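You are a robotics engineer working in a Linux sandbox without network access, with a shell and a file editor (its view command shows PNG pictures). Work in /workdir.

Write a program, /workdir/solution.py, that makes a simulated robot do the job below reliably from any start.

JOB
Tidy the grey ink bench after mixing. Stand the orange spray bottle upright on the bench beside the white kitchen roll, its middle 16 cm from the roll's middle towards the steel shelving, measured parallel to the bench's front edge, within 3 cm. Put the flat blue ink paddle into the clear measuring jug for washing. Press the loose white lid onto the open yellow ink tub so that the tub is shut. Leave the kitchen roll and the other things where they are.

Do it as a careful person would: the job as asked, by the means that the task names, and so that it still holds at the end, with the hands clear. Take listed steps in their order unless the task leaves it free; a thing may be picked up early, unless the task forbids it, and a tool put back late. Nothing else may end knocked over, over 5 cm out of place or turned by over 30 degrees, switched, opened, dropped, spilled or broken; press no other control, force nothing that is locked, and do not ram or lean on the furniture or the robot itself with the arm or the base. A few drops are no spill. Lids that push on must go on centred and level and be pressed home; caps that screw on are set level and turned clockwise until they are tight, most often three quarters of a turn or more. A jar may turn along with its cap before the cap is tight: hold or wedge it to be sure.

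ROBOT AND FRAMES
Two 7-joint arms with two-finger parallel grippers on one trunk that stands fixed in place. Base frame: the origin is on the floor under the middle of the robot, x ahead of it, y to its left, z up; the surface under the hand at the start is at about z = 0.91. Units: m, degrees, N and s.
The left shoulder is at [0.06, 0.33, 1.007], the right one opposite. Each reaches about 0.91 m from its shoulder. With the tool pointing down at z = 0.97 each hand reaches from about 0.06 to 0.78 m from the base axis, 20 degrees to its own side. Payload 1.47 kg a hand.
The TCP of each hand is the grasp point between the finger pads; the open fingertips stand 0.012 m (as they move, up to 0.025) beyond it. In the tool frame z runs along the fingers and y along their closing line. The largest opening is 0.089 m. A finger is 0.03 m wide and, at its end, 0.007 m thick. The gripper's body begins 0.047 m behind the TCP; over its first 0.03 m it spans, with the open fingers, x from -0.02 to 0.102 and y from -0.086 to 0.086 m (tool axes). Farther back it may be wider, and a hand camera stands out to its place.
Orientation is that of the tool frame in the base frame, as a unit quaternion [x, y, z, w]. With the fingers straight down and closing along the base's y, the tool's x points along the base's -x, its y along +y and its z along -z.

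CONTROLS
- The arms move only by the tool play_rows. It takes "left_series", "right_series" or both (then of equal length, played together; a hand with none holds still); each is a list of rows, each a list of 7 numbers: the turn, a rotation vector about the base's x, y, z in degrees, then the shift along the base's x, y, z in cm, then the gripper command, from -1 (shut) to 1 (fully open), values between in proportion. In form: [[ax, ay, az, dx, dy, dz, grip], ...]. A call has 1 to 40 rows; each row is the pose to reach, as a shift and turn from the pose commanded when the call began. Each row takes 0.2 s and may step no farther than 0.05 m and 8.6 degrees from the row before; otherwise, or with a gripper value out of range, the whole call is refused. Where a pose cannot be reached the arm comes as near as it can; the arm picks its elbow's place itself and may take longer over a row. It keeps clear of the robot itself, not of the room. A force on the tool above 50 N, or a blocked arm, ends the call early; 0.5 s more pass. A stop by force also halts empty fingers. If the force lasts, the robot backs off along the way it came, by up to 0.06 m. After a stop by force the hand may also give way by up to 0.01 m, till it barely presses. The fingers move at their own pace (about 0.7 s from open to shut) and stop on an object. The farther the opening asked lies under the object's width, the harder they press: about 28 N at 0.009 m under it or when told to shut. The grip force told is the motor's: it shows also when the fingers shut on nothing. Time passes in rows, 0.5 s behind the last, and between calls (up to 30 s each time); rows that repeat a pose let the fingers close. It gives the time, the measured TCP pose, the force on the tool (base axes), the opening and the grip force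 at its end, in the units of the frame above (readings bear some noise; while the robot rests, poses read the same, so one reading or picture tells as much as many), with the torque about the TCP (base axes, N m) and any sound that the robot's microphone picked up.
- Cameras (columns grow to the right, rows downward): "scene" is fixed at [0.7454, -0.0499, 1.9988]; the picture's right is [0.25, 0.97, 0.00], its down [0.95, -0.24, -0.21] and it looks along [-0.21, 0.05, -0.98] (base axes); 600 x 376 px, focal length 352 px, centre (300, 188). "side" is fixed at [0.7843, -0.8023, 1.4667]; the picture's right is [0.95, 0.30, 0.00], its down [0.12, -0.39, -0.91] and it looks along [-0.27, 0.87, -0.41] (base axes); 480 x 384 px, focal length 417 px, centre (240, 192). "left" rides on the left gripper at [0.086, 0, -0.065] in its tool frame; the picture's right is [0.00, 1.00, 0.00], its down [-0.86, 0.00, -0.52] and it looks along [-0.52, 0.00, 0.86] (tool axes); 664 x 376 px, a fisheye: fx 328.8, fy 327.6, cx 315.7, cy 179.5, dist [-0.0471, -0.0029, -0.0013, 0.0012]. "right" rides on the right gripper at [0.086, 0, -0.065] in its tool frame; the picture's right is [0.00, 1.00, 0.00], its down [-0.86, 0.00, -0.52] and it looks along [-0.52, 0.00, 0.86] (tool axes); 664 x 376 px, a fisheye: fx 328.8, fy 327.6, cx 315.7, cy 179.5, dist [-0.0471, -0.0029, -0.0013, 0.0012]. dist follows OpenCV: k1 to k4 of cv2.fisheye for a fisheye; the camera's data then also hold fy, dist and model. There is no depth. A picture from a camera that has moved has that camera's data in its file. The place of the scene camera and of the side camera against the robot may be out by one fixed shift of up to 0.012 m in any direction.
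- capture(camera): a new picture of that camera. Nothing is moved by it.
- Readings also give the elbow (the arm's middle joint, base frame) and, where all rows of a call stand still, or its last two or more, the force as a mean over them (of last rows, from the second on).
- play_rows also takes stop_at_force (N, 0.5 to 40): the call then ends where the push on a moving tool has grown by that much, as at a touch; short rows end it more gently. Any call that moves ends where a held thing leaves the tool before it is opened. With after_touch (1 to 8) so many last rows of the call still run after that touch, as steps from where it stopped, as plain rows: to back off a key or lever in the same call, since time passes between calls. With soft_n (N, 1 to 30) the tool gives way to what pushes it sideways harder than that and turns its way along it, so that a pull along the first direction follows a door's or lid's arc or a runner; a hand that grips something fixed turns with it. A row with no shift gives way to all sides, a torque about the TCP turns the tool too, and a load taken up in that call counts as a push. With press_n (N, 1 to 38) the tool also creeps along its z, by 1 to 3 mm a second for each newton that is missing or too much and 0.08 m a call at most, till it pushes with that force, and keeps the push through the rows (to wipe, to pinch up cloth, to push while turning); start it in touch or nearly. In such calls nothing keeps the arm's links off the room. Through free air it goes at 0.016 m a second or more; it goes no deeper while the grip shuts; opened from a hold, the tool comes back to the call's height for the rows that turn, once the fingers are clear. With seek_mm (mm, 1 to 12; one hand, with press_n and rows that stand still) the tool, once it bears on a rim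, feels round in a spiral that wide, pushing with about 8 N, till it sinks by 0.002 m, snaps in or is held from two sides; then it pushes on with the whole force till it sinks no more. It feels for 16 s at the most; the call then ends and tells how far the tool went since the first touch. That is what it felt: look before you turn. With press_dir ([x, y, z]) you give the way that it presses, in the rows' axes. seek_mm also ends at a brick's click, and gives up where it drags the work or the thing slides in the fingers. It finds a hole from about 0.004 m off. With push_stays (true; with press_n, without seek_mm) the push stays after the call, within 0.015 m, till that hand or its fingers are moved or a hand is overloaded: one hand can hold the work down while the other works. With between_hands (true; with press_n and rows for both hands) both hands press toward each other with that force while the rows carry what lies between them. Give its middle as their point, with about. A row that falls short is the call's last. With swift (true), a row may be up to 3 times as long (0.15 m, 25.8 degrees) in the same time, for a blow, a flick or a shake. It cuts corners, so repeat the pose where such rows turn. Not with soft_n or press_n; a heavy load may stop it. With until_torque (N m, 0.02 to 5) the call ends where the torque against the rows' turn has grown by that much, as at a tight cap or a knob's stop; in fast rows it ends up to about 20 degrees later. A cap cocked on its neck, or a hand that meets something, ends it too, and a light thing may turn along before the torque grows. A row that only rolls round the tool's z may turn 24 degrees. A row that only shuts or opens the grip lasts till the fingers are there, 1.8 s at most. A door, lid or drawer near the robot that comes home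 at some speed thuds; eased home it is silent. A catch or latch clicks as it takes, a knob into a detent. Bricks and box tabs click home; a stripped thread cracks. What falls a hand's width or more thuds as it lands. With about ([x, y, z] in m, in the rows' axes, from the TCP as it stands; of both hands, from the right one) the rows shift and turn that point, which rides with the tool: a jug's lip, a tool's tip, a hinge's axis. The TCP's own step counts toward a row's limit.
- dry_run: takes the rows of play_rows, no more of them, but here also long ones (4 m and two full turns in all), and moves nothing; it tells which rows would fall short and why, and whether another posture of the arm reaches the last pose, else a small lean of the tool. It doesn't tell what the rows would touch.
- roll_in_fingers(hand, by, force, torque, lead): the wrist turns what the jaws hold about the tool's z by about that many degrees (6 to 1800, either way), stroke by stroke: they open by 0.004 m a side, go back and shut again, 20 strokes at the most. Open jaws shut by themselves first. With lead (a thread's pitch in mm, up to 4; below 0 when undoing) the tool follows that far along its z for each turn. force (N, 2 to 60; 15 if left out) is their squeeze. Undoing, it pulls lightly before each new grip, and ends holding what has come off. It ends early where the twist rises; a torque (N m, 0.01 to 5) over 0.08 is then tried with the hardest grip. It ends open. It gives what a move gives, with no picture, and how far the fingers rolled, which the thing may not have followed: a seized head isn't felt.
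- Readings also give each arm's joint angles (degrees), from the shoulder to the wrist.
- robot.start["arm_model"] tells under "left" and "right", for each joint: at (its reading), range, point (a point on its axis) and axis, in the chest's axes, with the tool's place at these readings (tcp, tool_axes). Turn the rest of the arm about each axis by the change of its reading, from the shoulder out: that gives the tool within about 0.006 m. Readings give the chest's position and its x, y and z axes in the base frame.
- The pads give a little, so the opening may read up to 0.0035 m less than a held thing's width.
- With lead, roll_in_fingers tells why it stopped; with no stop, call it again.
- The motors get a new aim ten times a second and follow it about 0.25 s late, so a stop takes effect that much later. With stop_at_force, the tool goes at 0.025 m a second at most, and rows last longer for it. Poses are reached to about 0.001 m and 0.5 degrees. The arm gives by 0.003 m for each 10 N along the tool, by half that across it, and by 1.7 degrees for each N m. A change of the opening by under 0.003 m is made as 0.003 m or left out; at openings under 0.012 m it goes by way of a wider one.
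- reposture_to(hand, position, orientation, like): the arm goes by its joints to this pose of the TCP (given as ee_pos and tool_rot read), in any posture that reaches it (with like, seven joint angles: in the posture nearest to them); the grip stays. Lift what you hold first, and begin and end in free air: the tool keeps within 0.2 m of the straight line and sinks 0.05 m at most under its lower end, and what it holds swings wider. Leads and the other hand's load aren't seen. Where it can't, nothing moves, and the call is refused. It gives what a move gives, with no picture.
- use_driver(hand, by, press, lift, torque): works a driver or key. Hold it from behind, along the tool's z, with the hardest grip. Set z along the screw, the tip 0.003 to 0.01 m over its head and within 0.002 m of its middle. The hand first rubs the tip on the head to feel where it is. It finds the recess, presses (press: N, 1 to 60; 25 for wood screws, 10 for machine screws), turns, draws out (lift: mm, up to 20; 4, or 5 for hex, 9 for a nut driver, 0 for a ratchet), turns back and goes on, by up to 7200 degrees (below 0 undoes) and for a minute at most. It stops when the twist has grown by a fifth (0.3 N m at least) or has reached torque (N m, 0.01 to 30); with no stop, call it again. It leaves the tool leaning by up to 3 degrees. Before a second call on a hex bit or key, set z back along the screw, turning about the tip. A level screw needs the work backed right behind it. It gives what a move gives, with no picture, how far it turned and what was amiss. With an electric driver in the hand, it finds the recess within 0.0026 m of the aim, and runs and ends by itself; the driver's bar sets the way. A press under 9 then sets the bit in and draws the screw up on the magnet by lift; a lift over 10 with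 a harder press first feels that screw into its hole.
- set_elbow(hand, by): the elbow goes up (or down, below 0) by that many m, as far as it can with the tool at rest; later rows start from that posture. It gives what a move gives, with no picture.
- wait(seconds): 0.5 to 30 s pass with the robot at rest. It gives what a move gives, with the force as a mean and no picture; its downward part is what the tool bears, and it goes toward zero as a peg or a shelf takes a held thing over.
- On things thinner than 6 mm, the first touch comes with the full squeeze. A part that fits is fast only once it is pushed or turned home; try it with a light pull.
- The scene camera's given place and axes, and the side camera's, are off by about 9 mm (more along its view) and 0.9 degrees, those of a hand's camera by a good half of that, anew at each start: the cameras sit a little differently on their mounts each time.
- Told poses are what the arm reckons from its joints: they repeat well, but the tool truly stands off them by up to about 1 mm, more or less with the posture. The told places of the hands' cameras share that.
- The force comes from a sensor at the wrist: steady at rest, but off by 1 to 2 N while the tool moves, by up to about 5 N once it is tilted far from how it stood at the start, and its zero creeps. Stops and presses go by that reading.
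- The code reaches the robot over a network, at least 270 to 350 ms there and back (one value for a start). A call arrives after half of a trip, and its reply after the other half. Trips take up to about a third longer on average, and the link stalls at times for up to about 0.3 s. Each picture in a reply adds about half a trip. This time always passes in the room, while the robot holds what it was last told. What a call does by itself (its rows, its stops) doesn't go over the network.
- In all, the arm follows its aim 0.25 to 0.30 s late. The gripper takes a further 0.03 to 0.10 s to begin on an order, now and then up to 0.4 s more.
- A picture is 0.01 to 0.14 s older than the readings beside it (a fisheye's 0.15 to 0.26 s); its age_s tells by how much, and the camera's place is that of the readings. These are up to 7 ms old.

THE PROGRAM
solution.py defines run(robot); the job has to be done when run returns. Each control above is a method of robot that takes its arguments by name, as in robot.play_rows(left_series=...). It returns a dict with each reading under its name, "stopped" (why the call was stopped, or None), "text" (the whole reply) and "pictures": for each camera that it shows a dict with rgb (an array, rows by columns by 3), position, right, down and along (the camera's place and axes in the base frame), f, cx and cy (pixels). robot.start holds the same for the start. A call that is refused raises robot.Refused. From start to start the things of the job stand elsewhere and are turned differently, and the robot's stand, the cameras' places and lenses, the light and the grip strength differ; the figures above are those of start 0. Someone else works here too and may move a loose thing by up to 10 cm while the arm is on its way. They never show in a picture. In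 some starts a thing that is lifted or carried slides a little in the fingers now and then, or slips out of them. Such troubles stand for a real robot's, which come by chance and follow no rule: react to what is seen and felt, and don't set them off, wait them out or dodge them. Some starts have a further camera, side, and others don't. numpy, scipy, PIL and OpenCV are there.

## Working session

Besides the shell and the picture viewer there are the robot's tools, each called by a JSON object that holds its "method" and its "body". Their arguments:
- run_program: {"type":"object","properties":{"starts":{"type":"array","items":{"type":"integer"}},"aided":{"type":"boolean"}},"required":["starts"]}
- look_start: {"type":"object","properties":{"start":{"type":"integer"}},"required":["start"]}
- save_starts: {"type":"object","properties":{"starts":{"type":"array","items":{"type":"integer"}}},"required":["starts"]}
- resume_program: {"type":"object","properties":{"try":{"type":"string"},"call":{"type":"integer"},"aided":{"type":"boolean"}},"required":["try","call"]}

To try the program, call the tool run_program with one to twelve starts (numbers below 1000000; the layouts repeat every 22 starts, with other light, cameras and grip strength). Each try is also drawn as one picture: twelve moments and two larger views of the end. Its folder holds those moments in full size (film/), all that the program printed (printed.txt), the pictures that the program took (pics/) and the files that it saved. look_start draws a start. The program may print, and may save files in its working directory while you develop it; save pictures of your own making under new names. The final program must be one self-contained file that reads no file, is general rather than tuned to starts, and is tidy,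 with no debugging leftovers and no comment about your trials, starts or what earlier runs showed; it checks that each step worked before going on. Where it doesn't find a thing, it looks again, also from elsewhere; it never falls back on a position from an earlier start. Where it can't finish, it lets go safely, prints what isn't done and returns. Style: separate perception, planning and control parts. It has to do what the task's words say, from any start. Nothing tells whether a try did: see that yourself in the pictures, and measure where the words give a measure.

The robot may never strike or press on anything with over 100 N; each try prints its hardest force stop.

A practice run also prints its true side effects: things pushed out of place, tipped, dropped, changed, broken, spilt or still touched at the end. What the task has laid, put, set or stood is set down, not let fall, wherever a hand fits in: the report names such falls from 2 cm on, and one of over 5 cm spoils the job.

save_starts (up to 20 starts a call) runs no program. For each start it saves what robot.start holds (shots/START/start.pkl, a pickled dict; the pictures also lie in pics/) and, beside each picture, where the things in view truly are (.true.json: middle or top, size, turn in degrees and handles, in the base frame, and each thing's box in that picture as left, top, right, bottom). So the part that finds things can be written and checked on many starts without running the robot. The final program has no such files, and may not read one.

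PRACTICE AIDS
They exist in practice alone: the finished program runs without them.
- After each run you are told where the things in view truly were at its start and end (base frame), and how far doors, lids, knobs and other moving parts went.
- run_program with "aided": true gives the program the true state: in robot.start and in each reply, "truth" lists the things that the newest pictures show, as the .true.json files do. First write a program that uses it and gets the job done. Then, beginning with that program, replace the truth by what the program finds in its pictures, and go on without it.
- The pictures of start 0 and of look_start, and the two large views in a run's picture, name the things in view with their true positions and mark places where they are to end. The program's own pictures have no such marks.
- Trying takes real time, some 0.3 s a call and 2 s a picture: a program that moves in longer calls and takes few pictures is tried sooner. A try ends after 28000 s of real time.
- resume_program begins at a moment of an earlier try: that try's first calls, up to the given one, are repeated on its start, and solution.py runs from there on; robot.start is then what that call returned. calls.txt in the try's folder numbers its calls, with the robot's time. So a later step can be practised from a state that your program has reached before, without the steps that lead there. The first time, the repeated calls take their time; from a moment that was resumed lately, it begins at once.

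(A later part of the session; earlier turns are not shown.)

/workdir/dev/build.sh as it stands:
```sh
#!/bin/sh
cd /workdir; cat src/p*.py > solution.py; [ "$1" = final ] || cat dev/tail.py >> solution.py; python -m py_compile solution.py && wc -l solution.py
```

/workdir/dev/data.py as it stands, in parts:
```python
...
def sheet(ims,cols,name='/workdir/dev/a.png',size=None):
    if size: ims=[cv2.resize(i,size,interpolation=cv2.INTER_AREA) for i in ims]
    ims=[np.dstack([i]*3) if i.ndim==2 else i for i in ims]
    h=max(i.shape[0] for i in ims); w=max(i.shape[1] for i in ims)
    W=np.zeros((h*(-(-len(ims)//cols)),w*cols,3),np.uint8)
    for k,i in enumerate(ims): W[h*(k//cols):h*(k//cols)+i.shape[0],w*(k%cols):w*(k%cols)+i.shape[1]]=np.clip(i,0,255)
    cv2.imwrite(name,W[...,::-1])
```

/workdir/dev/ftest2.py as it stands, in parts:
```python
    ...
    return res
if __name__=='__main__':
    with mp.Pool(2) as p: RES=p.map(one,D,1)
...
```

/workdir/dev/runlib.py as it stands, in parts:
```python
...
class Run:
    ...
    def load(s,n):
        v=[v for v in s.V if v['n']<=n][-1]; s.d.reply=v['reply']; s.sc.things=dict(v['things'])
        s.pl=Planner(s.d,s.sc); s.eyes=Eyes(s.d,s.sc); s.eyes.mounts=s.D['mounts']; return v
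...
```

```bash
cd /workdir; sed -n 60,180p src/p2c_lid.py; sed -n 40,62p src/p2b_places.py
```

```text
                for paths, skip in stages]

    def costs(self, lids, tubs=None, starts=None):
        """Costs of alternative clamps, for the arms in these postures or in their usual ones."""
        total, bodies = 0, []
        for hand in HANDS:
            legs = self.legs(hand, lids, tubs)
            joints = starts[hand] if starts else self.planner.postures(hand, legs[0].paths[:, 0])
            whole = legs[0]._replace(paths=np.concatenate([leg.paths for leg in legs], 1))
            postures = self.planner.arms[hand].follow(joints, whole.paths)[0]
            bodies.append(self.planner.body(hand, postures, whole))
            total = total + 4 * np.exp(-self.planner.margin(hand, postures) / (8 * DEG))
            for leg in legs:
                joints, cost = self.planner.rate(hand, joints, leg)
                total = total + cost / 4
        (left, sizes), (right, _) = bodies
        links = slice(-len(LINK_BALLS), None)
        apart = [norm(arm[:, :, links, None] - other[:, :, None]) - sizes[links, None] - sizes
                 for arm, other in ((left, right), (right, left))]
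        total += crowding(np.min(apart, (0, 2, 3, 4)), 0.012)
        return np.where(total < BLOCKED / 4, total, BLOCKED)

    def free_headings(self, places, height=0.0):
        """For places on the bench, all ways of turning the clamp that leave the hands free."""
        poses = pose(places[:, None], about(Z, np.arange(-15, 196, 15) * DEG)).reshape(-1, 4, 4)
        free = [self.planner.plausible(hand, clamp_pose(hand, shifted(poses, height * Z), WIDE),
                                       CLAMP_OPENING, ("lid",)) for hand in HANDS]
        return poses[free[0] & free[1]]

    def slides(self):
        """Places to which the lid can be slid in a straight line."""
        here = place_of(self.scene.things["lid"])
        places = grid(around(here, 0.21), 0.02, here[2]).reshape(-1, 3)
        room = room_for("lid", line(pose(here), pose(places), 12), self.scene).min(1)
        least = min(0.01, room_for("lid", pose(here), self.scene))
        return places[(room >= least) & (self.scene.inset(places) > LID_RADIUS - 0.015)]

    def ranked(self, lids, starts=None):
        """The best few clamps that begin at one of these poses, each after its cost."""
        tubs = self.free_headings(place_of(self.scene.things["tub"])[None], TUB_HEIGHT)
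        lids = lids[self.planner.random.permutation(len(lids))[:600]]
        if not len(lids):
            return []
        slid = norm(place_of(lids - self.scene.things["lid"]))
        overhang = np.maximum(LID_RADIUS + 0.02 - self.scene.inset(place_of(lids)), 0)
        sliding = 12 * slid + 60 * overhang
        lids = options(lids, self.costs(lids, starts=starts) + sliding).best(40)
        turned = 1 - lids.poses[:, :3, 0] @ tubs[:, :3, 0].T
        first, last = np.nonzero(turned < 0.8)
        if not len(first):
            return []
        clamps = Clamp(lids.poses[first], tubs[last])
        carried = line(*(at_height(end, CARRY_HEIGHT) for end in clamps), 8)
        costs = (lids.costs[first] + self.costs(*clamps, starts) + 2 * turned[first, last]
                 + crowding(room_for("lid", carried, self.scene, ("tub",)).min(1), 0.005))
        return [(costs[i], Clamp(clamps.lid[i], clamps.tub[i]))
                for i in np.argsort(costs)[:10] if costs[i] < BLOCKED]

    def best_clamp(self, lids):
        """The cost of the best clamp to which both hands find their way, and that clamp."""
        for cost, clamp in self.ranked(lids):
            with suppress(Setback):
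                for hand in HANDS:
                    self.way_to_clamp(hand, clamp)
                return cost, clamp
        return BLOCKED, None

    def clamp(self):
        """The best clamp; its lid may lie elsewhere than the lid does now."""
        lid = self.scene.things["lid"]
        cost, clamp = self.best_clamp(self.free_headings(place_of(lid)[None]))
        if cost > 2 * SLIDE_COST and not raised(lid):
            other_cost, other = self.best_clamp(self.free_headings(self.slides()))
            if other_cost + SLIDE_COST < cost:
                return other
        if cost >= BLOCKED:
            raise Setback("the hands cannot get round the lid")
        return clamp

    def onward(self):
        """The clamp that brings the lid from the hands to the tub."""
        starts = {hand: self.planner.state.joints(hand) for hand in HANDS}
        clamps = self.ranked(self.scene.things["lid"][None], starts)
        if not clamps:
            raise Setback("the hands cannot take the lid to the tub")
        return clamps[0][1]

    def way_to_clamp(self, hand, clamp):
        above = shifted(clamp_pose(hand, clamp.lid, WIDE), 0.09 * Z)
        stance = self.planner.stance(hand)._replace(opening=CLAMP_OPENING)
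        return self.planner.route(hand, above, then=self.legs(hand, *clamp), tries=320,
                                  stance=stance).path

    def best_finger(self, start, end):
        """The hand, and its tool poses, for pushing down on the lid from start to end."""
        choices = []
        for hand in HANDS:
            tools = finger_poses(start)
            joints = self.planner.postures(hand, tools)
            leg = self.finger_leg(tools, end - start)._replace(alone=True)
            choices.append((hand, options(tools).best(4, self.planner.rate(hand, joints, leg)[1])))
        hand, tools = min(choices, key=lambda choice: choice[1].costs.min(initial=BLOCKED))
        if not len(tools.poses):
            raise Setback("no hand can push down on the lid")
        return hand, tools.poses

    def finger_leg(self, tools, slide):
        ends = shifted(tools, slide)
        stages = (shifted(tools, 0.05 * Z), tools, ends, shifted(ends, 0.05 * Z))
        paths = np.concatenate([line(*stage, 3) for stage in zip(stages, stages[1:])], 1)
        return Leg(paths, 0.0, ("lid", "tub") if raised(tools) else ("lid",), low=True)

    def way_to_finger(self, hand, tools, slide):
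        leg = self.finger_leg(tools, slide)
        return self.planner.route(hand, shifted(tools, 0.05 * Z), then=[leg]).path
    return Options(*map(np.concatenate, zip(*groups)))


def grasp_axes(across, tilt, face, roll):
    """Tool axes that close across a thing and lean towards its x by a tilt."""
    along = face * np.cross(X, across) * np.cos(tilt) + X * np.sin(tilt)
    return axes_from(along, np.cross(roll * across, along))


def grasps_of(name):
    """Tool poses in a thing's frame at which the fingers can take it."""
    grasps, costs, ways = [], [], list(itertools.product((-1, 1), (-1, 1)))
    for tilt, (face, roll) in itertools.product(np.arange(-35, 56, 5) * DEG, ways):
        if name == "bottle":
            for across, x, depth, cost in BOTTLE_GRIPS:
                middle = x * X + face * np.cross(X, across) * depth
                grasps.append(pose(middle, grasp_axes(across, tilt, face, roll)))
                costs.append(0.5 * tilt ** 2 + cost)
        else:
            for x, z, depth in HANDLE_GRIPS[name]:
                tip = x * X + (z + face * (depth - 0.015 * abs(np.sin(tilt)))) * Z
                grasps.append(backed(pose(tip, grasp_axes(Y, tilt, face, roll)),
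                                     fingertip_reach(HANDLE_WIDTH)))
```

```bash
cd /workdir; dev/build.sh final; grep -n "truth\|open(\|pickle\|dev only" solution.py; md5sum solution.py; cp solution.py dev/final_v1.py
```

```text
2485 solution.py
9f6a5b89a0ad22a823f38acdd1735a2e  solution.py
```

{"method": "run_program", "body": {"starts": [130,131,132,133,134,135,136,137,138,139,140,141]}}

```text
start 130: the program ran to its end; ended at 542 s after 245 calls; force stops 0; side effects: none; picture: runs/046_start130/film.png
truly, at the start (base frame, m): small spray bottle middle [0.817, 0.106, 0.932], turned 91.0 degrees; ink bench worktop top [0.638, 0.05, 0.91], turned -90.0 degrees; blue ink paddle middle [0.385, 0.176, 0.916], turned 90.0 degrees; measuring jug middle [0.83, -0.087, 0.982], turned -151.0 degrees; yellow ink tub middle [0.499, -0.086, 0.964], turned 0.0 degrees; yellow ink tub lid middle [0.5, 0.166, 0.915], turned 90.0 degrees
truly, at the end (base frame, m): small spray bottle middle [0.661, 0.36, 1.022], turned 166.0 degrees; ink bench worktop top [0.638, 0.05, 0.91], turned -90.0 degrees; blue ink paddle middle [0.82, -0.067, 1.02], turned -29.0 degrees; measuring jug middle [0.83, -0.087, 0.982], turned -151.0 degrees; yellow ink tub middle [0.497, -0.092, 0.964], turned 0.0 degrees; mixing cup middle [0.45, -0.5, 0.955], turned 90.0 degrees
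truly, parts that move: kitchen scale tare button slides from 0 (shut) to 2 (open) mm: -0 at the start, -0 to -0 on the way, -0 at the end; small spray bottle trigger turns from 0 (shut) to 20 (open) degrees: -0 at the start, -0 to -0 on the way, -0 at the end; top ink bench drawer slides from 0 (shut) to 475 (open) mm: 0 at the start, 0 to 0 on the way, 0 at the end; second ink bench drawer slides from 0 (shut) to 475 (open) mm: 0 at the start, 0 to 0 on the way, 0 at the end; third ink bench drawer slides from 0 (shut) to 475 (open) mm: 0 at the start, 0 to 0 on the way, 0 at the end; left ink bench cupboard door turns from 0 (shut) to 94 (open) degrees: 0 at the start, 0 to 0 on the way, 0 at the end
Setback: the bottle has slipped out of the fingers.
Setback: the paddle has shifted in the fingers.
The bench is tidy.

start 131: the program ran to its end; ended at 684 s after 309 calls; force stops 0; side effects: none; picture: runs/046_start131/film.png
truly, at the start (base frame, m): small spray bottle middle [0.767, 0.21, 0.932], turned 91.0 degrees; ink bench worktop top [0.588, 0.1, 0.91], turned -90.0 degrees; blue ink paddle middle [0.314, 0.295, 0.916], turned 89.0 degrees; measuring jug middle [0.461, -0.113, 0.982], turned -8.0 degrees; yellow ink tub middle [0.47, 0.115, 0.964], turned 102.0 degrees; yellow ink tub lid middle [0.45, 0.27, 0.915], turned 90.0 degrees; scrubbing brush middle [0.609, 0.187, 0.952], turned 89.0 degrees
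truly, at the end (base frame, m): small spray bottle middle [0.575, 0.392, 1.022], turned 163.0 degrees; ink bench worktop top [0.588, 0.1, 0.91], turned -90.0 degrees; blue ink paddle middle [0.47, -0.119, 1.021], turned 162.0 degrees; measuring jug middle [0.461, -0.113, 0.982], turned -8.0 degrees; yellow ink tub middle [0.469, 0.109, 0.964], turned 101.0 degrees; small spray bottle trigger middle [0.604, 0.383, 1.09], turned to -0.0 degrees (shut 0.0, open 20.0); mixing cup middle [0.4, -0.45, 0.955], turned 90.0 degrees; kitchen roll middle [0.57, 0.553, 1.025], turned 90.0 degrees
truly, parts that move: kitchen scale tare button slides from 0 (shut) to 2 (open) mm: -0 at the start, -0 to -0 on the way, -0 at the end; small spray bottle trigger turns from 0 (shut) to 20 (open) degrees: -0 at the start, -0 to -0 on the way, -0 at the end; top ink bench drawer slides from 0 (shut) to 475 (open) mm: 0 at the start, 0 to 0 on the way, 0 at the end; left ink bench cupboard door turns from 0 (shut) to 94 (open) degrees: 0 at the start, 0 to 0 on the way, 0 at the end
Setback: the bottle has slid in the fingers.
The bench is tidy.

start 132: the program ran to its end; ended at 1005 s after 438 calls; force stops 0; side effects: none; picture: runs/046_start132/film.png
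truly, at the start (base frame, m): small spray bottle middle [0.826, -0.002, 0.932], turned 105.0 degrees; ink bench worktop top [0.638, 0.05, 0.91], turned -90.0 degrees; blue ink paddle middle [0.363, 0.08, 0.916], turned 90.0 degrees; measuring jug middle [0.717, -0.241, 0.982], turned 179.0 degrees; yellow ink tub middle [0.391, -0.145, 0.964], turned -159.0 degrees; yellow ink tub lid middle [0.478, 0.07, 0.915], turned 90.0 degrees
truly, at the end (base frame, m): small spray bottle middle [0.656, 0.225, 1.022], turned 106.0 degrees; ink bench worktop top [0.638, 0.05, 0.91], turned -90.0 degrees; blue ink paddle middle [0.709, -0.228, 1.02], turned -30.0 degrees; measuring jug middle [0.717, -0.241, 0.982], turned 179.0 degrees; yellow ink tub middle [0.39, -0.15, 0.964], turned -158.0 degrees; mixing cup middle [0.45, -0.5, 0.955], turned 90.0 degrees
truly, parts that move: kitchen scale tare button slides from 0 (shut) to 2 (open) mm: -0 at the start, -0 to -0 on the way, -0 at the end; small spray bottle trigger turns from 0 (shut) to 20 (open) degrees: -0 at the start, -0 to -0 on the way, -0 at the end; top ink bench drawer slides from 0 (shut) to 475 (open) mm: 0 at the start, 0 to 0 on the way, 0 at the end; second ink bench drawer slides from 0 (shut) to 475 (open) mm: 0 at the start, 0 to 0 on the way, 0 at the end; left ink bench cupboard door turns from 0 (shut) to 94 (open) degrees: 0 at the start, 0 to 0 on the way, 0 at the end
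Setback: the paddle is no longer before the fingers.
The bench is tidy.

start 133: the program ran to its end; ended at 724 s after 325 calls; force stops 0; side effects: none; picture: runs/046_start133/film.png
truly, at the start (base frame, m): small spray bottle middle [0.867, 0.133, 0.932], turned 91.0 degrees; ink bench worktop top [0.688, 0.05, 0.91], turned -90.0 degrees; blue ink paddle middle [0.435, 0.203, 0.916], turned 90.0 degrees; measuring jug middle [0.885, -0.122, 0.982], turned -101.0 degrees; yellow ink tub middle [0.5, -0.159, 0.964], turned -59.0 degrees
truly, at the end (base frame, m): small spray bottle middle [0.68, 0.288, 1.022], turned 105.0 degrees; ink bench worktop top [0.688, 0.05, 0.91], turned -90.0 degrees; blue ink paddle middle [0.863, -0.1, 1.02], turned -15.0 degrees; measuring jug middle [0.885, -0.122, 0.982], turned -101.0 degrees; yellow ink tub middle [0.498, -0.165, 0.964], turned -59.0 degrees
truly, parts that move: small spray bottle trigger turns from 0 (shut) to 20 (open) degrees: -0 at the start, -0 to -0 on the way, -0 at the end; top ink bench drawer slides from 0 (shut) to 475 (open) mm: 0 at the start, 0 to 0 on the way, 0 at the end; second ink bench drawer slides from 0 (shut) to 475 (open) mm: 0 at the start, 0 to 0 on the way, 0 at the end; left ink bench cupboard door turns from 0 (shut) to 94 (open) degrees: 0 at the start, 0 to 0 on the way, 0 at the end; kitchen scale tare button slides from 0 (shut) to 2 (open) mm: -0 at the start, -0 to -0 on the way, -0 at the end
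Setback: the bottle has slipped out of the fingers.
The bench is tidy.

start 134: the program ran to its end; ended at 645 s after 276 calls; force stops 0; side effects: none; picture: runs/046_start134/film.png
truly, at the start (base frame, m): small spray bottle middle [0.767, 0.215, 0.932], turned 91.0 degrees; ink bench worktop top [0.588, 0.1, 0.91], turned -90.0 degrees; blue ink paddle middle [0.335, 0.285, 0.916], turned 90.0 degrees; measuring jug middle [0.544, -0.081, 0.982], turned -50.0 degrees; yellow ink tub middle [0.365, -0.076, 0.964], turned 89.0 degrees; yellow ink tub lid middle [0.45, 0.275, 0.915], turned 90.0 degrees
truly, at the end (base frame, m): small spray bottle middle [0.604, 0.353, 1.022], turned 137.0 degrees; ink bench worktop top [0.588, 0.1, 0.91], turned -90.0 degrees; blue ink paddle middle [0.559, -0.077, 1.021], turned 163.0 degrees; measuring jug middle [0.544, -0.081, 0.982], turned -50.0 degrees; yellow ink tub middle [0.364, -0.083, 0.964], turned 90.0 degrees; mixing cup middle [0.4, -0.45, 0.955], turned 90.0 degrees; small spray bottle trigger middle [0.627, 0.332, 1.09], turned to -0.0 degrees (shut 0.0, open 20.0)
truly, parts that move: kitchen scale tare button slides from 0 (shut) to 2 (open) mm: -0 at the start, -0 to -0 on the way, -0 at the end; small spray bottle trigger turns from 0 (shut) to 20 (open) degrees: -0 at the start, -0 to -0 on the way, -0 at the end; top ink bench drawer slides from 0 (shut) to 475 (open) mm: 0 at the start, 0 to 0 on the way, 0 at the end
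Setback: the paddle is no longer before the fingers.
The bench is tidy.

start 135: the program ran to its end; ended at 3075 s after 1354 calls; force stops 0; side effects: none; picture: runs/046_start135/film.png
truly, at the start (base frame, m): small spray bottle middle [0.817, 0.127, 0.932], turned 91.0 degrees; ink bench worktop top [0.638, 0.05, 0.91], turned -90.0 degrees; blue ink paddle middle [0.385, 0.197, 0.916], turned 90.0 degrees; measuring jug middle [0.622, -0.2, 0.982], turned 168.0 degrees; yellow ink tub middle [0.531, 0.041, 0.964], turned -92.0 degrees; yellow ink tub lid middle [0.5, 0.187, 0.915], turned 90.0 degrees
truly, at the end (base frame, m): small spray bottle middle [0.777, 0.289, 0.959], turned 167.0 degrees; ink bench worktop top [0.638, 0.05, 0.91], turned -90.0 degrees; blue ink paddle middle [0.663, -0.209, 1.019], turned 167.0 degrees; measuring jug middle [0.622, -0.2, 0.982], turned 168.0 degrees; yellow ink tub middle [0.529, 0.033, 0.964], turned -90.0 degrees; mixing cup middle [0.45, -0.5, 0.955], turned 90.0 degrees
truly, parts that move: kitchen scale tare button slides from 0 (shut) to 2 (open) mm: -0 at the start, -0 to -0 on the way, -0 at the end; small spray bottle trigger turns from 0 (shut) to 20 (open) degrees: -0 at the start, -0 to -0 on the way, -0 at the end; top ink bench drawer slides from 0 (shut) to 475 (open) mm: 0 at the start, 0 to 0 on the way, 0 at the end; second ink bench drawer slides from 0 (shut) to 475 (open) mm: 0 at the start, 0 to 0 on the way, 0 at the end; left ink bench cupboard door turns from 0 (shut) to 94 (open) degrees: 0 at the start, 0 to 0 on the way, 0 at the end
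Setback: the bottle has slipped out of the fingers.
Not done: stand the bottle beside the roll

start 136: the program ran to its end; ended at 777 s after 349 calls; force stops 0; side effects: none; picture: runs/046_start136/film.png
truly, at the start (base frame, m): small spray bottle middle [0.726, 0.045, 1.003], turned 56.0 degrees; ink bench worktop top [0.538, 0.05, 0.91], turned -90.0 degrees; blue ink paddle middle [0.285, 0.131, 0.916], turned 90.0 degrees; measuring jug middle [0.73, -0.032, 0.982], turned -156.0 degrees; yellow ink tub middle [0.413, -0.124, 0.964], turned -25.0 degrees; yellow ink tub lid middle [0.4, 0.121, 0.915], turned 90.0 degrees; scrubbing brush middle [0.554, 0.037, 0.952], turned 92.0 degrees; kitchen roll middle [0.528, 0.404, 1.025], turned 90.0 degrees
truly, at the end (base frame, m): small spray bottle middle [0.535, 0.24, 1.022], turned 134.0 degrees; ink bench worktop top [0.538, 0.05, 0.91], turned -90.0 degrees; blue ink paddle middle [0.758, -0.005, 1.021], turned -119.0 degrees; measuring jug middle [0.73, -0.032, 0.982], turned -156.0 degrees; yellow ink tub middle [0.409, -0.13, 0.964], turned -25.0 degrees; kitchen roll middle [0.528, 0.404, 1.025], turned 90.0 degrees; mixing cup middle [0.35, -0.5, 0.955], turned 90.0 degrees; small spray bottle trigger middle [0.556, 0.218, 1.09], turned to -0.0 degrees (shut 0.0, open 20.0)
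truly, parts that move: small spray bottle trigger turns from 0 (shut) to 20 (open) degrees: -0 at the start, -0 to -0 on the way, -0 at the end; kitchen scale tare button slides from 0 (shut) to 2 (open) mm: -0 at the start, -0 to -0 on the way, -0 at the end
Setback: the bottle has shifted in the fingers.
Setback: the bottle did not come to rest as planned.
Setback: the paddle has shifted in the fingers.
The bench is tidy.

start 137: the program ran to its end; ended at 667 s after 297 calls; force stops 0; side effects: none; picture: runs/046_start137/film.png
truly, at the start (base frame, m): small spray bottle middle [0.767, 0.163, 0.932], turned 91.0 degrees; ink bench worktop top [0.588, 0.1, 0.91], turned -90.0 degrees; blue ink paddle middle [0.34, 0.253, 0.916], turned 95.0 degrees; measuring jug middle [0.631, -0.103, 0.982], turned -70.0 degrees; yellow ink tub middle [0.389, -0.09, 0.964], turned -125.0 degrees; yellow ink tub lid middle [0.45, 0.223, 0.915], turned 90.0 degrees; scrubbing brush middle [0.609, 0.139, 0.952], turned 89.0 degrees; kitchen roll middle [0.577, 0.488, 1.025], turned 90.0 degrees
truly, at the end (base frame, m): small spray bottle middle [0.583, 0.329, 1.022], turned 153.0 degrees; ink bench worktop top [0.588, 0.1, 0.91], turned -90.0 degrees; blue ink paddle middle [0.651, -0.088, 1.021], turned -177.0 degrees; measuring jug middle [0.631, -0.103, 0.982], turned -70.0 degrees; yellow ink tub middle [0.386, -0.098, 0.964], turned -126.0 degrees; mixing cup middle [0.4, -0.45, 0.955], turned 90.0 degrees; small spray bottle trigger middle [0.611, 0.315, 1.09], turned to -0.0 degrees (shut 0.0, open 20.0); kitchen roll middle [0.577, 0.488, 1.025], turned 90.0 degrees
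truly, parts that move: kitchen scale tare button slides from 0 (shut) to 2 (open) mm: -0 at the start, -0 to -0 on the way, -0 at the end; small spray bottle trigger turns from 0 (shut) to 20 (open) degrees: -0 at the start, -0 to -0 on the way, -0 at the end
Setback: the bottle has slipped out of the fingers.
Setback: the paddle has slipped out of the fingers.
The bench is tidy.

start 138: the program ran to its end; ended at 529 s after 231 calls; force stops 0; side effects: none; picture: runs/046_start138/film.png
truly, at the start (base frame, m): small spray bottle middle [0.767, 0.121, 0.932], turned 91.0 degrees; ink bench worktop top [0.588, 0.05, 0.91], turned -90.0 degrees; blue ink paddle middle [0.335, 0.191, 0.916], turned 90.0 degrees; measuring jug middle [0.569, -0.103, 0.982], turned 97.0 degrees; yellow ink tub middle [0.371, -0.089, 0.964], turned 86.0 degrees; sponge middle [0.5, -0.37, 0.926]; yellow ink tub lid middle [0.45, 0.181, 0.915], turned 90.0 degrees; scrubbing brush middle [0.609, 0.097, 0.952], turned 89.0 degrees
truly, at the end (base frame, m): small spray bottle middle [0.599, 0.306, 1.022], turned 149.0 degrees; ink bench worktop top [0.588, 0.05, 0.91], turned -90.0 degrees; blue ink paddle middle [0.596, -0.12, 1.021], turned 178.0 degrees; measuring jug middle [0.569, -0.103, 0.982], turned 97.0 degrees; yellow ink tub middle [0.365, -0.094, 0.964], turned 84.0 degrees; mixing cup middle [0.4, -0.5, 0.955], turned 90.0 degrees; kitchen roll middle [0.593, 0.467, 1.025], turned 90.0 degrees
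truly, parts that move: kitchen scale tare button slides from 0 (shut) to 2 (open) mm: -0 at the start, -0 to -0 on the way, -0 at the end; small spray bottle trigger turns from 0 (shut) to 20 (open) degrees: -0 at the start, -0 to -0 on the way, -0 at the end
The bench is tidy.

start 139: the program ran to its end; ended at 1169 s after 549 calls; force stops 0; side effects: none; picture: runs/046_start139/film.png
truly, at the start (base frame, m): small spray bottle middle [0.767, 0.024, 0.932], turned 91.0 degrees; ink bench worktop top [0.588, 0.0, 0.91], turned -90.0 degrees; blue ink paddle middle [0.335, 0.094, 0.916], turned 90.0 degrees; measuring jug middle [0.821, -0.274, 0.982], turned 136.0 degrees; yellow ink tub middle [0.405, -0.223, 0.964], turned 172.0 degrees; yellow ink tub lid middle [0.45, 0.084, 0.915], turned 90.0 degrees; sponge middle [0.5, -0.42, 0.926]
truly, at the end (base frame, m): small spray bottle middle [0.637, 0.222, 1.022], turned 76.0 degrees; ink bench worktop top [0.588, 0.0, 0.91], turned -90.0 degrees; blue ink paddle middle [0.814, -0.264, 1.02], turned -47.0 degrees; measuring jug middle [0.821, -0.274, 0.982], turned 136.0 degrees; yellow ink tub middle [0.405, -0.23, 0.964], turned 175.0 degrees; yellow ink tub lid middle [0.405, -0.23, 1.016], turned 92.0 degrees; mixing cup middle [0.4, -0.55, 0.955], turned 90.0 degrees
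truly, parts that move: kitchen scale tare button slides from 0 (shut) to 2 (open) mm: -0 at the start, -0 to -0 on the way, -0 at the end; small spray bottle trigger turns from 0 (shut) to 20 (open) degrees: -0 at the start, -0 to -0 on the way, -0 at the end; top ink bench drawer slides from 0 (shut) to 475 (open) mm: 0 at the start, 0 to 0 on the way, 0 at the end
Setback: the bottle has slipped out of the fingers.
Setback: the roll is not where it was.
Setback: the bottle has shifted in the fingers.
Setback: there is nowhere to put the bottle as it is held.
Setback: there is nowhere to put the bottle as it is held.
Setback: there is nowhere to put the bottle as it is held.
Setback: there is nowhere to put the bottle as it is held.
Setback: there is nowhere to put the bottle as it is held.
Setback: there is nowhere to put the bottle as it is held.
Setback: there is nowhere to put the bottle as it is held.
Setback: there is nowhere to put the bottle as it is held.
Setback: there is nowhere to put the bottle as it is held.
Setback: there is nowhere to put the bottle as it is held.
Setback: there is nowhere to put the bottle as it is held.
Setback: the bottle has slipped out of the fingers.
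Setback: the roll is not where it was.
Setback: the paddle is no longer before the fingers.
Setback: the paddle has slipped out of the fingers.
Setback: the bottle has slipped out of the fingers.
The bench is tidy.

start 140: the program ran to its end; ended at 621 s after 269 calls; force stops 0; side effects: none; picture: runs/046_start140/film.png
truly, at the start (base frame, m): small spray bottle middle [0.767, 0.135, 0.932], turned 91.0 degrees; ink bench worktop top [0.588, 0.05, 0.91], turned -90.0 degrees; blue ink paddle middle [0.334, 0.265, 0.916], turned 83.0 degrees; measuring jug middle [0.818, -0.021, 0.982], turned -34.0 degrees; yellow ink tub middle [0.356, -0.02, 0.964], turned 56.0 degrees; yellow ink tub lid middle [0.45, 0.195, 0.915], turned 90.0 degrees; kitchen roll middle [0.6, 0.44, 1.025], turned 90.0 degrees; scrubbing brush middle [0.609, 0.112, 0.952], turned 89.0 degrees
truly, at the end (base frame, m): small spray bottle middle [0.601, 0.276, 1.022], turned 106.0 degrees; ink bench worktop top [0.588, 0.05, 0.91], turned -90.0 degrees; blue ink paddle middle [0.783, -0.025, 1.02], turned 29.0 degrees; measuring jug middle [0.818, -0.021, 0.982], turned -34.0 degrees; yellow ink tub middle [0.355, -0.014, 0.964], turned 57.0 degrees; mixing cup middle [0.4, -0.5, 0.955], turned 90.0 degrees; kitchen roll middle [0.6, 0.44, 1.025], turned 90.0 degrees
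truly, parts that move: kitchen scale tare button slides from 0 (shut) to 2 (open) mm: -0 at the start, -0 to -0 on the way, -0 at the end; small spray bottle trigger turns from 0 (shut) to 20 (open) degrees: -0 at the start, -0 to -0 on the way, -0 at the end; top ink bench drawer slides from 0 (shut) to 475 (open) mm: 0 at the start, 0 to 0 on the way, 0 at the end; second ink bench drawer slides from 0 (shut) to 475 (open) mm: 0 at the start, 0 to 0 on the way, 0 at the end
Setback: the paddle is no longer before the fingers.
The bench is tidy.

start 141: the program ran to its end; ended at 649 s after 285 calls; force stops 0; side effects: none; picture: runs/046_start141/film.png
truly, at the start (base frame, m): small spray bottle middle [0.867, 0.077, 0.932], turned 91.0 degrees; ink bench worktop top [0.688, 0.05, 0.91], turned -90.0 degrees; blue ink paddle middle [0.52, 0.365, 0.916], turned -81.0 degrees; measuring jug middle [0.709, -0.194, 0.982], turned -42.0 degrees; yellow ink tub middle [0.482, -0.14, 0.964], turned -16.0 degrees; yellow ink tub lid middle [0.55, 0.137, 0.915], turned 90.0 degrees
truly, at the end (base frame, m): small spray bottle middle [0.674, 0.245, 1.022], turned 91.0 degrees; ink bench worktop top [0.688, 0.05, 0.91], turned -90.0 degrees; blue ink paddle middle [0.722, -0.184, 1.021], turned -180.0 degrees; measuring jug middle [0.709, -0.194, 0.982], turned -42.0 degrees; yellow ink tub middle [0.478, -0.147, 0.964], turned -15.0 degrees
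truly, parts that move: small spray bottle trigger turns from 0 (shut) to 20 (open) degrees: -0 at the start, -0 to -0 on the way, -0 at the end; top ink bench drawer slides from 0 (shut) to 475 (open) mm: 0 at the start, 0 to 0 on the way, 0 at the end; kitchen scale tare button slides from 0 (shut) to 2 (open) mm: -0 at the start, -0 to -0 on the way, -0 at the end; left ink bench cupboard door turns from 0 (shut) to 94 (open) degrees: 0 at the start, 0 to 0 on the way, 0 at the end; second ink bench drawer slides from 0 (shut) to 475 (open) mm: 0 at the start, 0 to 0 on the way, 0 at the end
Setback: the paddle has shifted in the fingers.
The bench is tidy.
```

View /workdir/runs/046_start135/film.png

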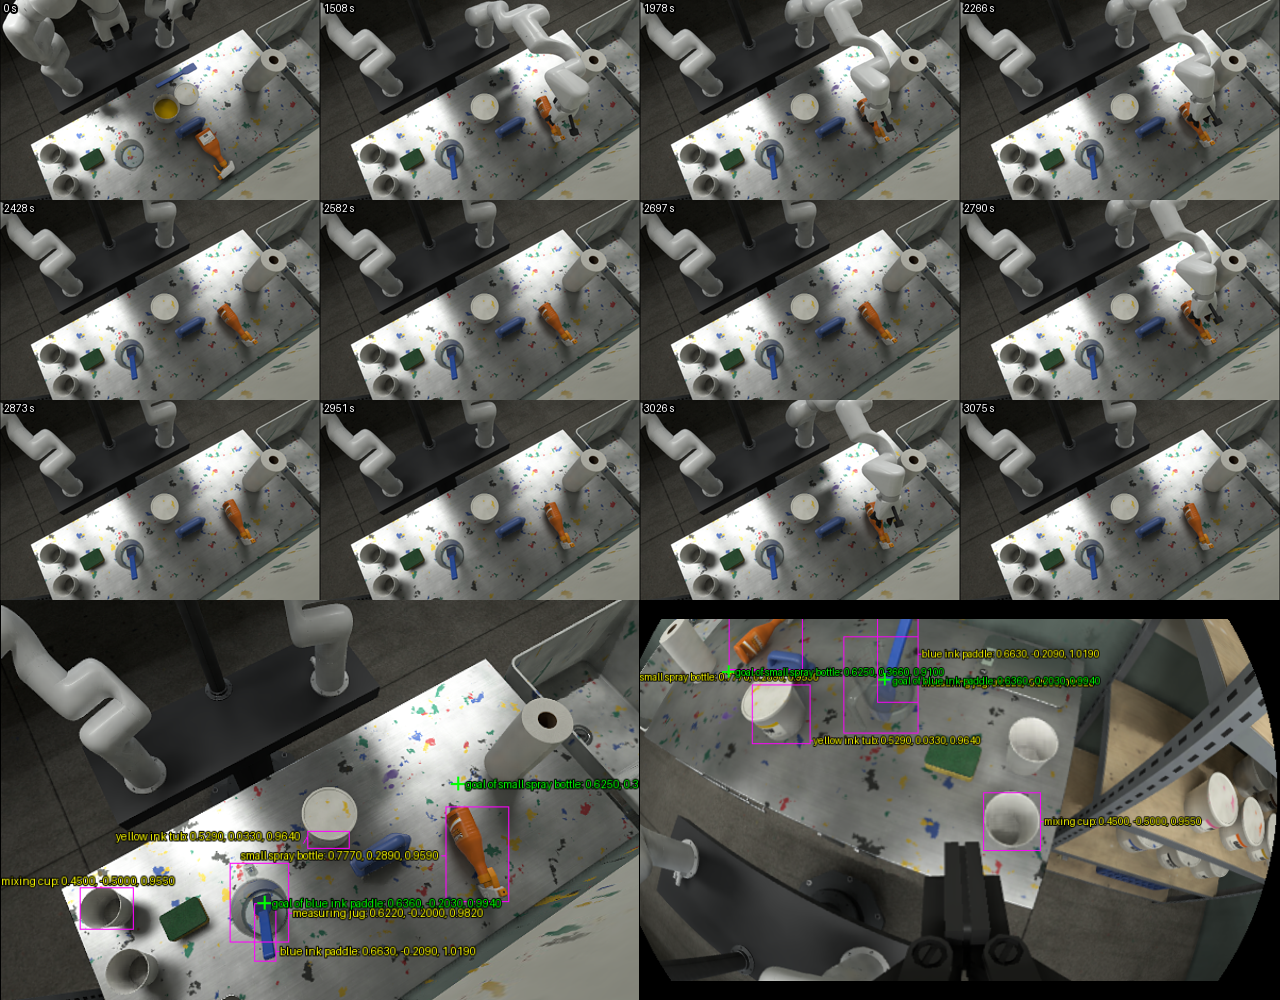

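View /workdir/runs/046_start139/film.png

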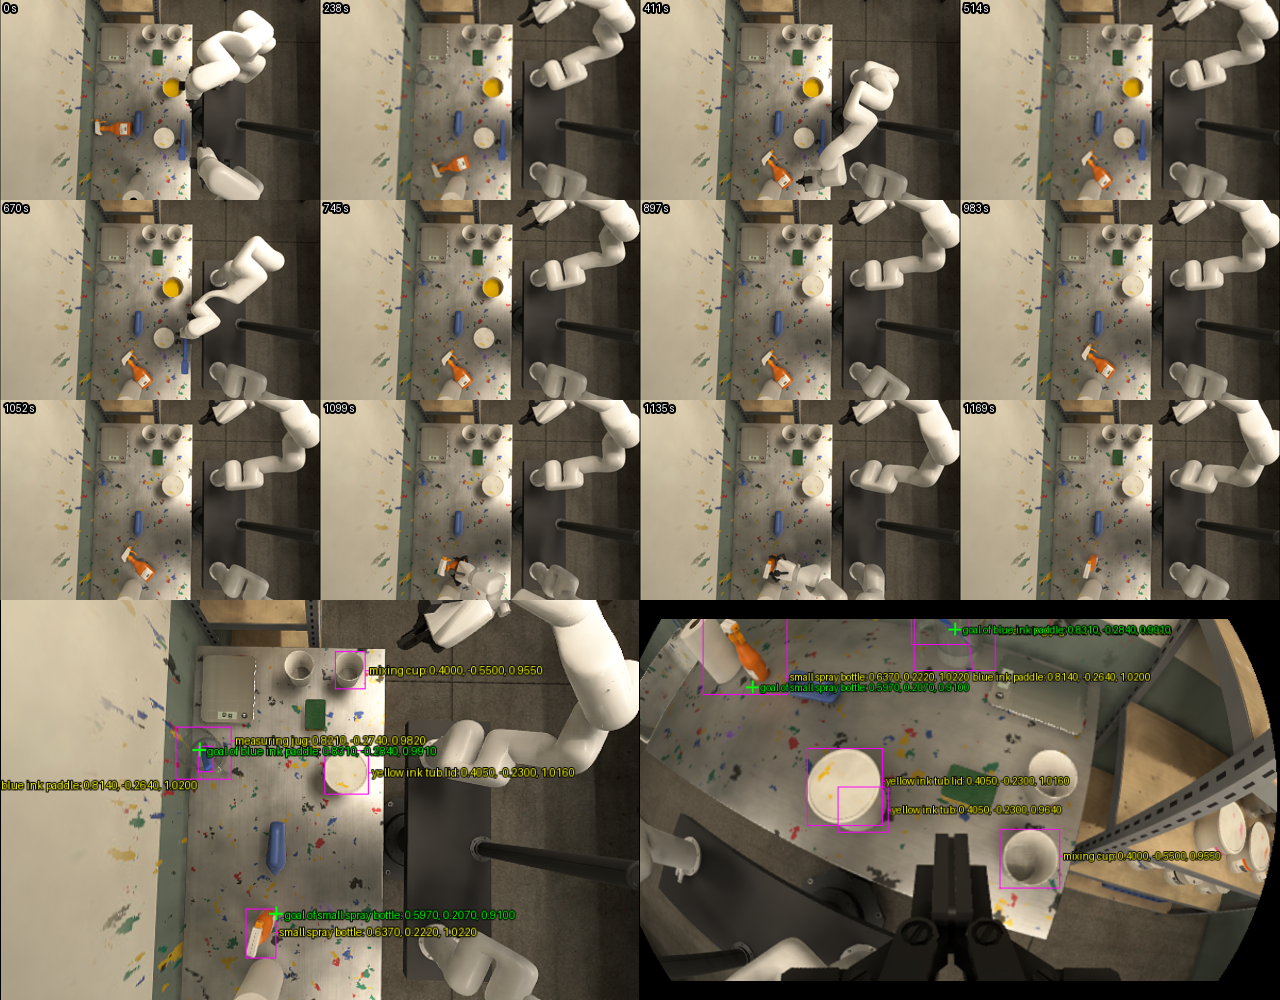

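```bash
cd /workdir/runs; ls 046_start135 | head; wc 046_start135/printed.txt; uniq -c 046_start135/printed.txt | head -30; ls 046_start135/pics | wc -l; sed -n 30,130p 046_start135/calls.txt | awk '{printf "%s:%s:%s ",$1,$2,substr($4,1,4)}'
```

```text
calls.txt
film
film.png
pics
printed.txt
solution.py
 2 17 95 046_start135/printed.txt
      1 Setback: the bottle has slipped out of the fingers.
      1 Not done: stand the bottle beside the roll
1470
30:111.7:play 31:113.6:play 32:113.9:capt 33:114.4:capt 34:114.9:capt 35:120.4:play 36:120.7:capt 37:121.2:capt 38:121.7:capt 39:125.7:play 40:127.0:wait 41:128.3:play 42:132.1:play 43:137.6:play 44:138.1:capt 45:138.6:capt 46:139.1:capt 47:139.6:capt 48:141.8:capt 49:142.2:capt 50:148.1:play 51:148.4:capt 52:154.1:play 53:154.5:capt 54:160.2:play 55:160.6:capt 56:161.1:capt 57:161.6:capt 58:162.1:capt 59:173.1:play 60:180.7:play 61:181.0:capt 62:181.5:capt 63:182.0:capt 64:182.5:capt 65:186.2:play 66:186.5:capt 67:189.1:play 68:189.4:capt 69:190.8:play 70:192.0:play 71:193.3:play 72:194.6:play 73:198.2:play 74:203.8:play 75:204.1:capt 76:204.6:capt 77:210.5:play 78:210.9:capt 79:216.6:play 80:216.9:capt 81:222.6:play 82:222.9:capt 83:223.4:capt 84:223.9:capt 85:224.4:capt 86:239.1:play 87:239.5:capt 88:240.0:capt 89:240.5:capt 90:241.0:capt 91:243.8:play 92:244.1:capt 93:246.6:play 94:246.9:capt 95:249.0:play 96:250.1:play 97:252.2:play 98:253.4:play 99:257.1:play 100:263.2:play 101:263.5:capt 102:264.0:capt 103:269.9:play 104:270.2:capt 105:276.0:play 106:276.3:capt 107:282.2:play 108:282.5:capt 109:283.0:capt 110:283.5:capt 111:284.0:capt 112:297.3:play 113:297.6:capt 114:298.1:capt 115:298.6:capt 116:299.1:capt 117:301.8:play 118:302.1:capt 119:304.7:play 120:305.0:capt 121:306.7:play 122:307.8:play 123:311.1:play 124:312.4:play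 125:316.0:play 126:321.4:play 127:321.8:capt 128:322.3:capt 129:328.0:play 130:328.3:capt 
```

```bash
cd /workdir/runs; ls 046_start139/pics | head -12; cat 046_start139/pics/005*.json | head -30; cat 046_start139/calls.txt | sed -n 20,260p | awk '{printf "%s:%s:%s ",$1,int($2),substr($4,1,1)}'; ls ../shots | tr '\n' ' '
```

```text
000_left.json
000_left.png
000_right.json
000_right.png
000_scene.json
000_scene.png
000_side.json
000_side.png
005_left.json
005_left.png
006_right.json
006_right.png
{"position": [0.4208, 0.3295, 1.4158], "right": [-0.0039, -1.0, 0.0006], "down": [-0.982, 0.0038, -0.1886], "along": [0.1886, -0.0012, -0.982], "f": 328.8, "cx": 315.7, "cy": 179.5, "fy": 327.6, "dist": [-0.0471, -0.0029, -0.0013, 0.0012], "model": "fisheye", "age_s": 0.235}20:64:c 21:101:p 22:101:c 23:102:c 24:102:c 25:103:c 26:106:p 27:106:c 28:108:p 29:109:c 30:111:p 31:113:p 32:113:c 33:114:c 34:114:c 35:120:p 36:121:c 37:121:c 38:122:c 39:126:p 40:126:c 41:127:c 42:127:c 43:130:p 44:130:c 45:131:c 46:131:c 47:132:c 48:134:p 49:136:p 50:139:p 51:139:c 52:139:c 53:140:c 54:142:p 55:145:p 56:151:p 57:151:c 58:152:c 59:157:p 60:158:c 61:164:p 62:164:c 63:170:p 64:170:c 65:171:c 66:171:c 67:172:c 68:194:p 69:194:c 70:194:c 71:195:c 72:195:c 73:198:p 74:198:c 75:201:p 76:201:c 77:204:p 78:206:p 79:206:c 80:206:c 81:207:c 82:213:p 83:213:c 84:214:c 85:214:c 86:218:p 87:219:c 88:219:c 89:220:c 90:223:p 91:224:w 92:225:p 93:229:p 94:238:p 95:238:c 96:238:c 97:239:c 98:239:c 99:241:c 100:241:c 101:247:p 102:248:c 103:253:p 104:254:c 105:261:p 106:261:c 107:262:c 108:262:c 109:263:c 110:264:c 111:264:c 112:270:p 113:270:c 114:276:p 115:276:c 116:282:p 117:295:p 118:295:c 119:296:c 120:296:c 121:297:c 122:299:p 123:300:c 124:302:p 125:303:c 126:305:p 127:307:p 128:307:c 129:308:c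 130:308:c 131:314:p 132:314:c 133:315:c 134:315:c 135:319:p 136:319:c 137:320:c 138:320:c 139:323:p 140:324:c 141:324:c 142:324:c 143:325:c 144:327:p 145:329:p 146:331:p 147:332:c 148:332:c 149:333:c 150:334:p 151:338:p 152:344:p 153:344:c 154:344:c 155:350:p 156:351:c 157:356:p 158:357:c 159:363:p 160:363:c 161:364:c 162:364:c 163:365:c 164:377:p 165:385:p 166:385:c 167:385:c 168:386:c 169:386:c 170:389:p 171:389:c 172:392:p 173:392:c 174:394:p 175:396:p 176:397:c 177:397:c 178:398:c 179:404:p 180:404:c 181:405:c 182:405:c 183:409:p 184:410:c 185:410:c 186:411:c 187:412:c 188:412:c 189:413:c 190:414:c 191:415:c 192:415:c 193:416:c 194:417:c 195:417:c 196:419:c 197:419:c 198:420:c 199:421:c 200:421:c 201:422:c 202:423:c 203:424:c 204:424:c 205:426:c 206:426:c 207:427:c 208:428:c 209:428:c 210:429:c 211:434:c 212:434:c 213:435:c 214:439:c 215:440:c 216:440:c 217:446:c 218:446:c 219:447:c 220:451:c 221:451:c 222:452:c 223:454:p 224:455:w 225:456:p 226:460:p 227:468:p 228:478:p 229:484:p 230:484:c 231:484:c 232:485:c 233:486:c 234:486:c 235:487:c 236:492:p 237:493:c 238:498:p 239:499:c 240:504:p 241:508:p 242:513:p 243:514:c 244:514:c 245:520:p 246:520:c 247:526:p 248:526:c 249:532:p 250:532:c 251:533:c 252:533:c 253:534:c 254:547:p 255:547:c 256:548:c 257:548:c 258:548:c 259:551:p 260:551:c 0 1 10 11 12 13 14 15 16 17 18 19 2 20 21 22 23 24 25 26 27 28 29 3 30 31 32 33 34 35 36 37 38 39 4 5 6 7 8 9 
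```

```bash
cd /workdir/runs; ls 046_start135/pics/*.png | sed 's/.*\///' | sort -n | head -70 | tr '\n' ' '; ls -d 0[34]*_start{3,25,47,69,91,113} 0[34]*_start{7,29,51,73,95,117} 2>/dev/null | tr '\n' ' '
```

```text
000_left.png 000_right.png 000_scene.png 000_side.png 005_left.png 006_right.png 011_left.png 012_right.png 017_left.png 018_right.png 023_left.png 024_right.png 029_scene.png 030_side.png 033_scene.png 034_right.png 035_left.png 036_side.png 038_left.png 041_left.png 044_left.png 045_scene.png 046_side.png 049_left.png 050_scene.png 051_side.png 059_scene.png 060_right.png 061_left.png 062_side.png 063_scene.png 064_side.png 066_left.png 069_left.png 071_scene.png 072_right.png 073_left.png 074_side.png 078_scene.png 079_right.png 080_left.png 081_side.png 083_left.png 085_left.png 094_scene.png 095_side.png 097_left.png 100_left.png 102_scene.png 103_right.png 104_left.png 105_side.png 108_scene.png 109_right.png 110_left.png 111_side.png 113_left.png 115_left.png 123_scene.png 124_side.png 126_left.png 128_left.png 131_scene.png 132_right.png 133_left.png 134_side.png 136_scene.png 137_right.png 138_left.png 139_side.png 031_start51 035_start69 035_start73 036_start91 037_start91 038_start91 039_start91 040_start91 041_start91 042_start91 043_start91 044_start95 
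```

```bash
cd /workdir/dev; cat > upic.py <<'E'
# python upic.py COLS run:n1,n2 : pictures of an unaided try by call number
from data import *
import json
def files(name):
    f='/workdir/runs/'+name
    fs=[p for p in sorted(glob.glob(f+'/pics/*.png'),key=lambda p:int(os.path.basename(p).split('_')[0])) if not os.path.basename(p).startswith('000')]
    ns=[int(l.split()[0]) for l in open(f+'/calls.txt') if 'capture' in l]
    assert len(fs)==len(ns),(len(fs),len(ns))
    return dict(zip(ns,fs))
def picture(p):
    return dict(json.load(open(p[:-3]+'json')),rgb=cv2.imread(p)[...,::-1])
if __name__=='__main__':
    ims=[]
    for a in sys.argv[2:]:
        r,ns=a.split(':'); F=files(r)
        for n in map(int,ns.split(',')):
            im=cv2.imread(F[n])[...,::-1].copy(); cv2.putText(im,'%d %s'%(n,os.path.basename(F[n])),(5,15),0,0.5,(255,255,0),1); ims.append(im)
    sheet(ims,int(sys.argv[1]))
E
python upic.py 3 046_start139:64,79,80,83,84,87,88,95,97,106,140,160
```

```text
(no output)
```

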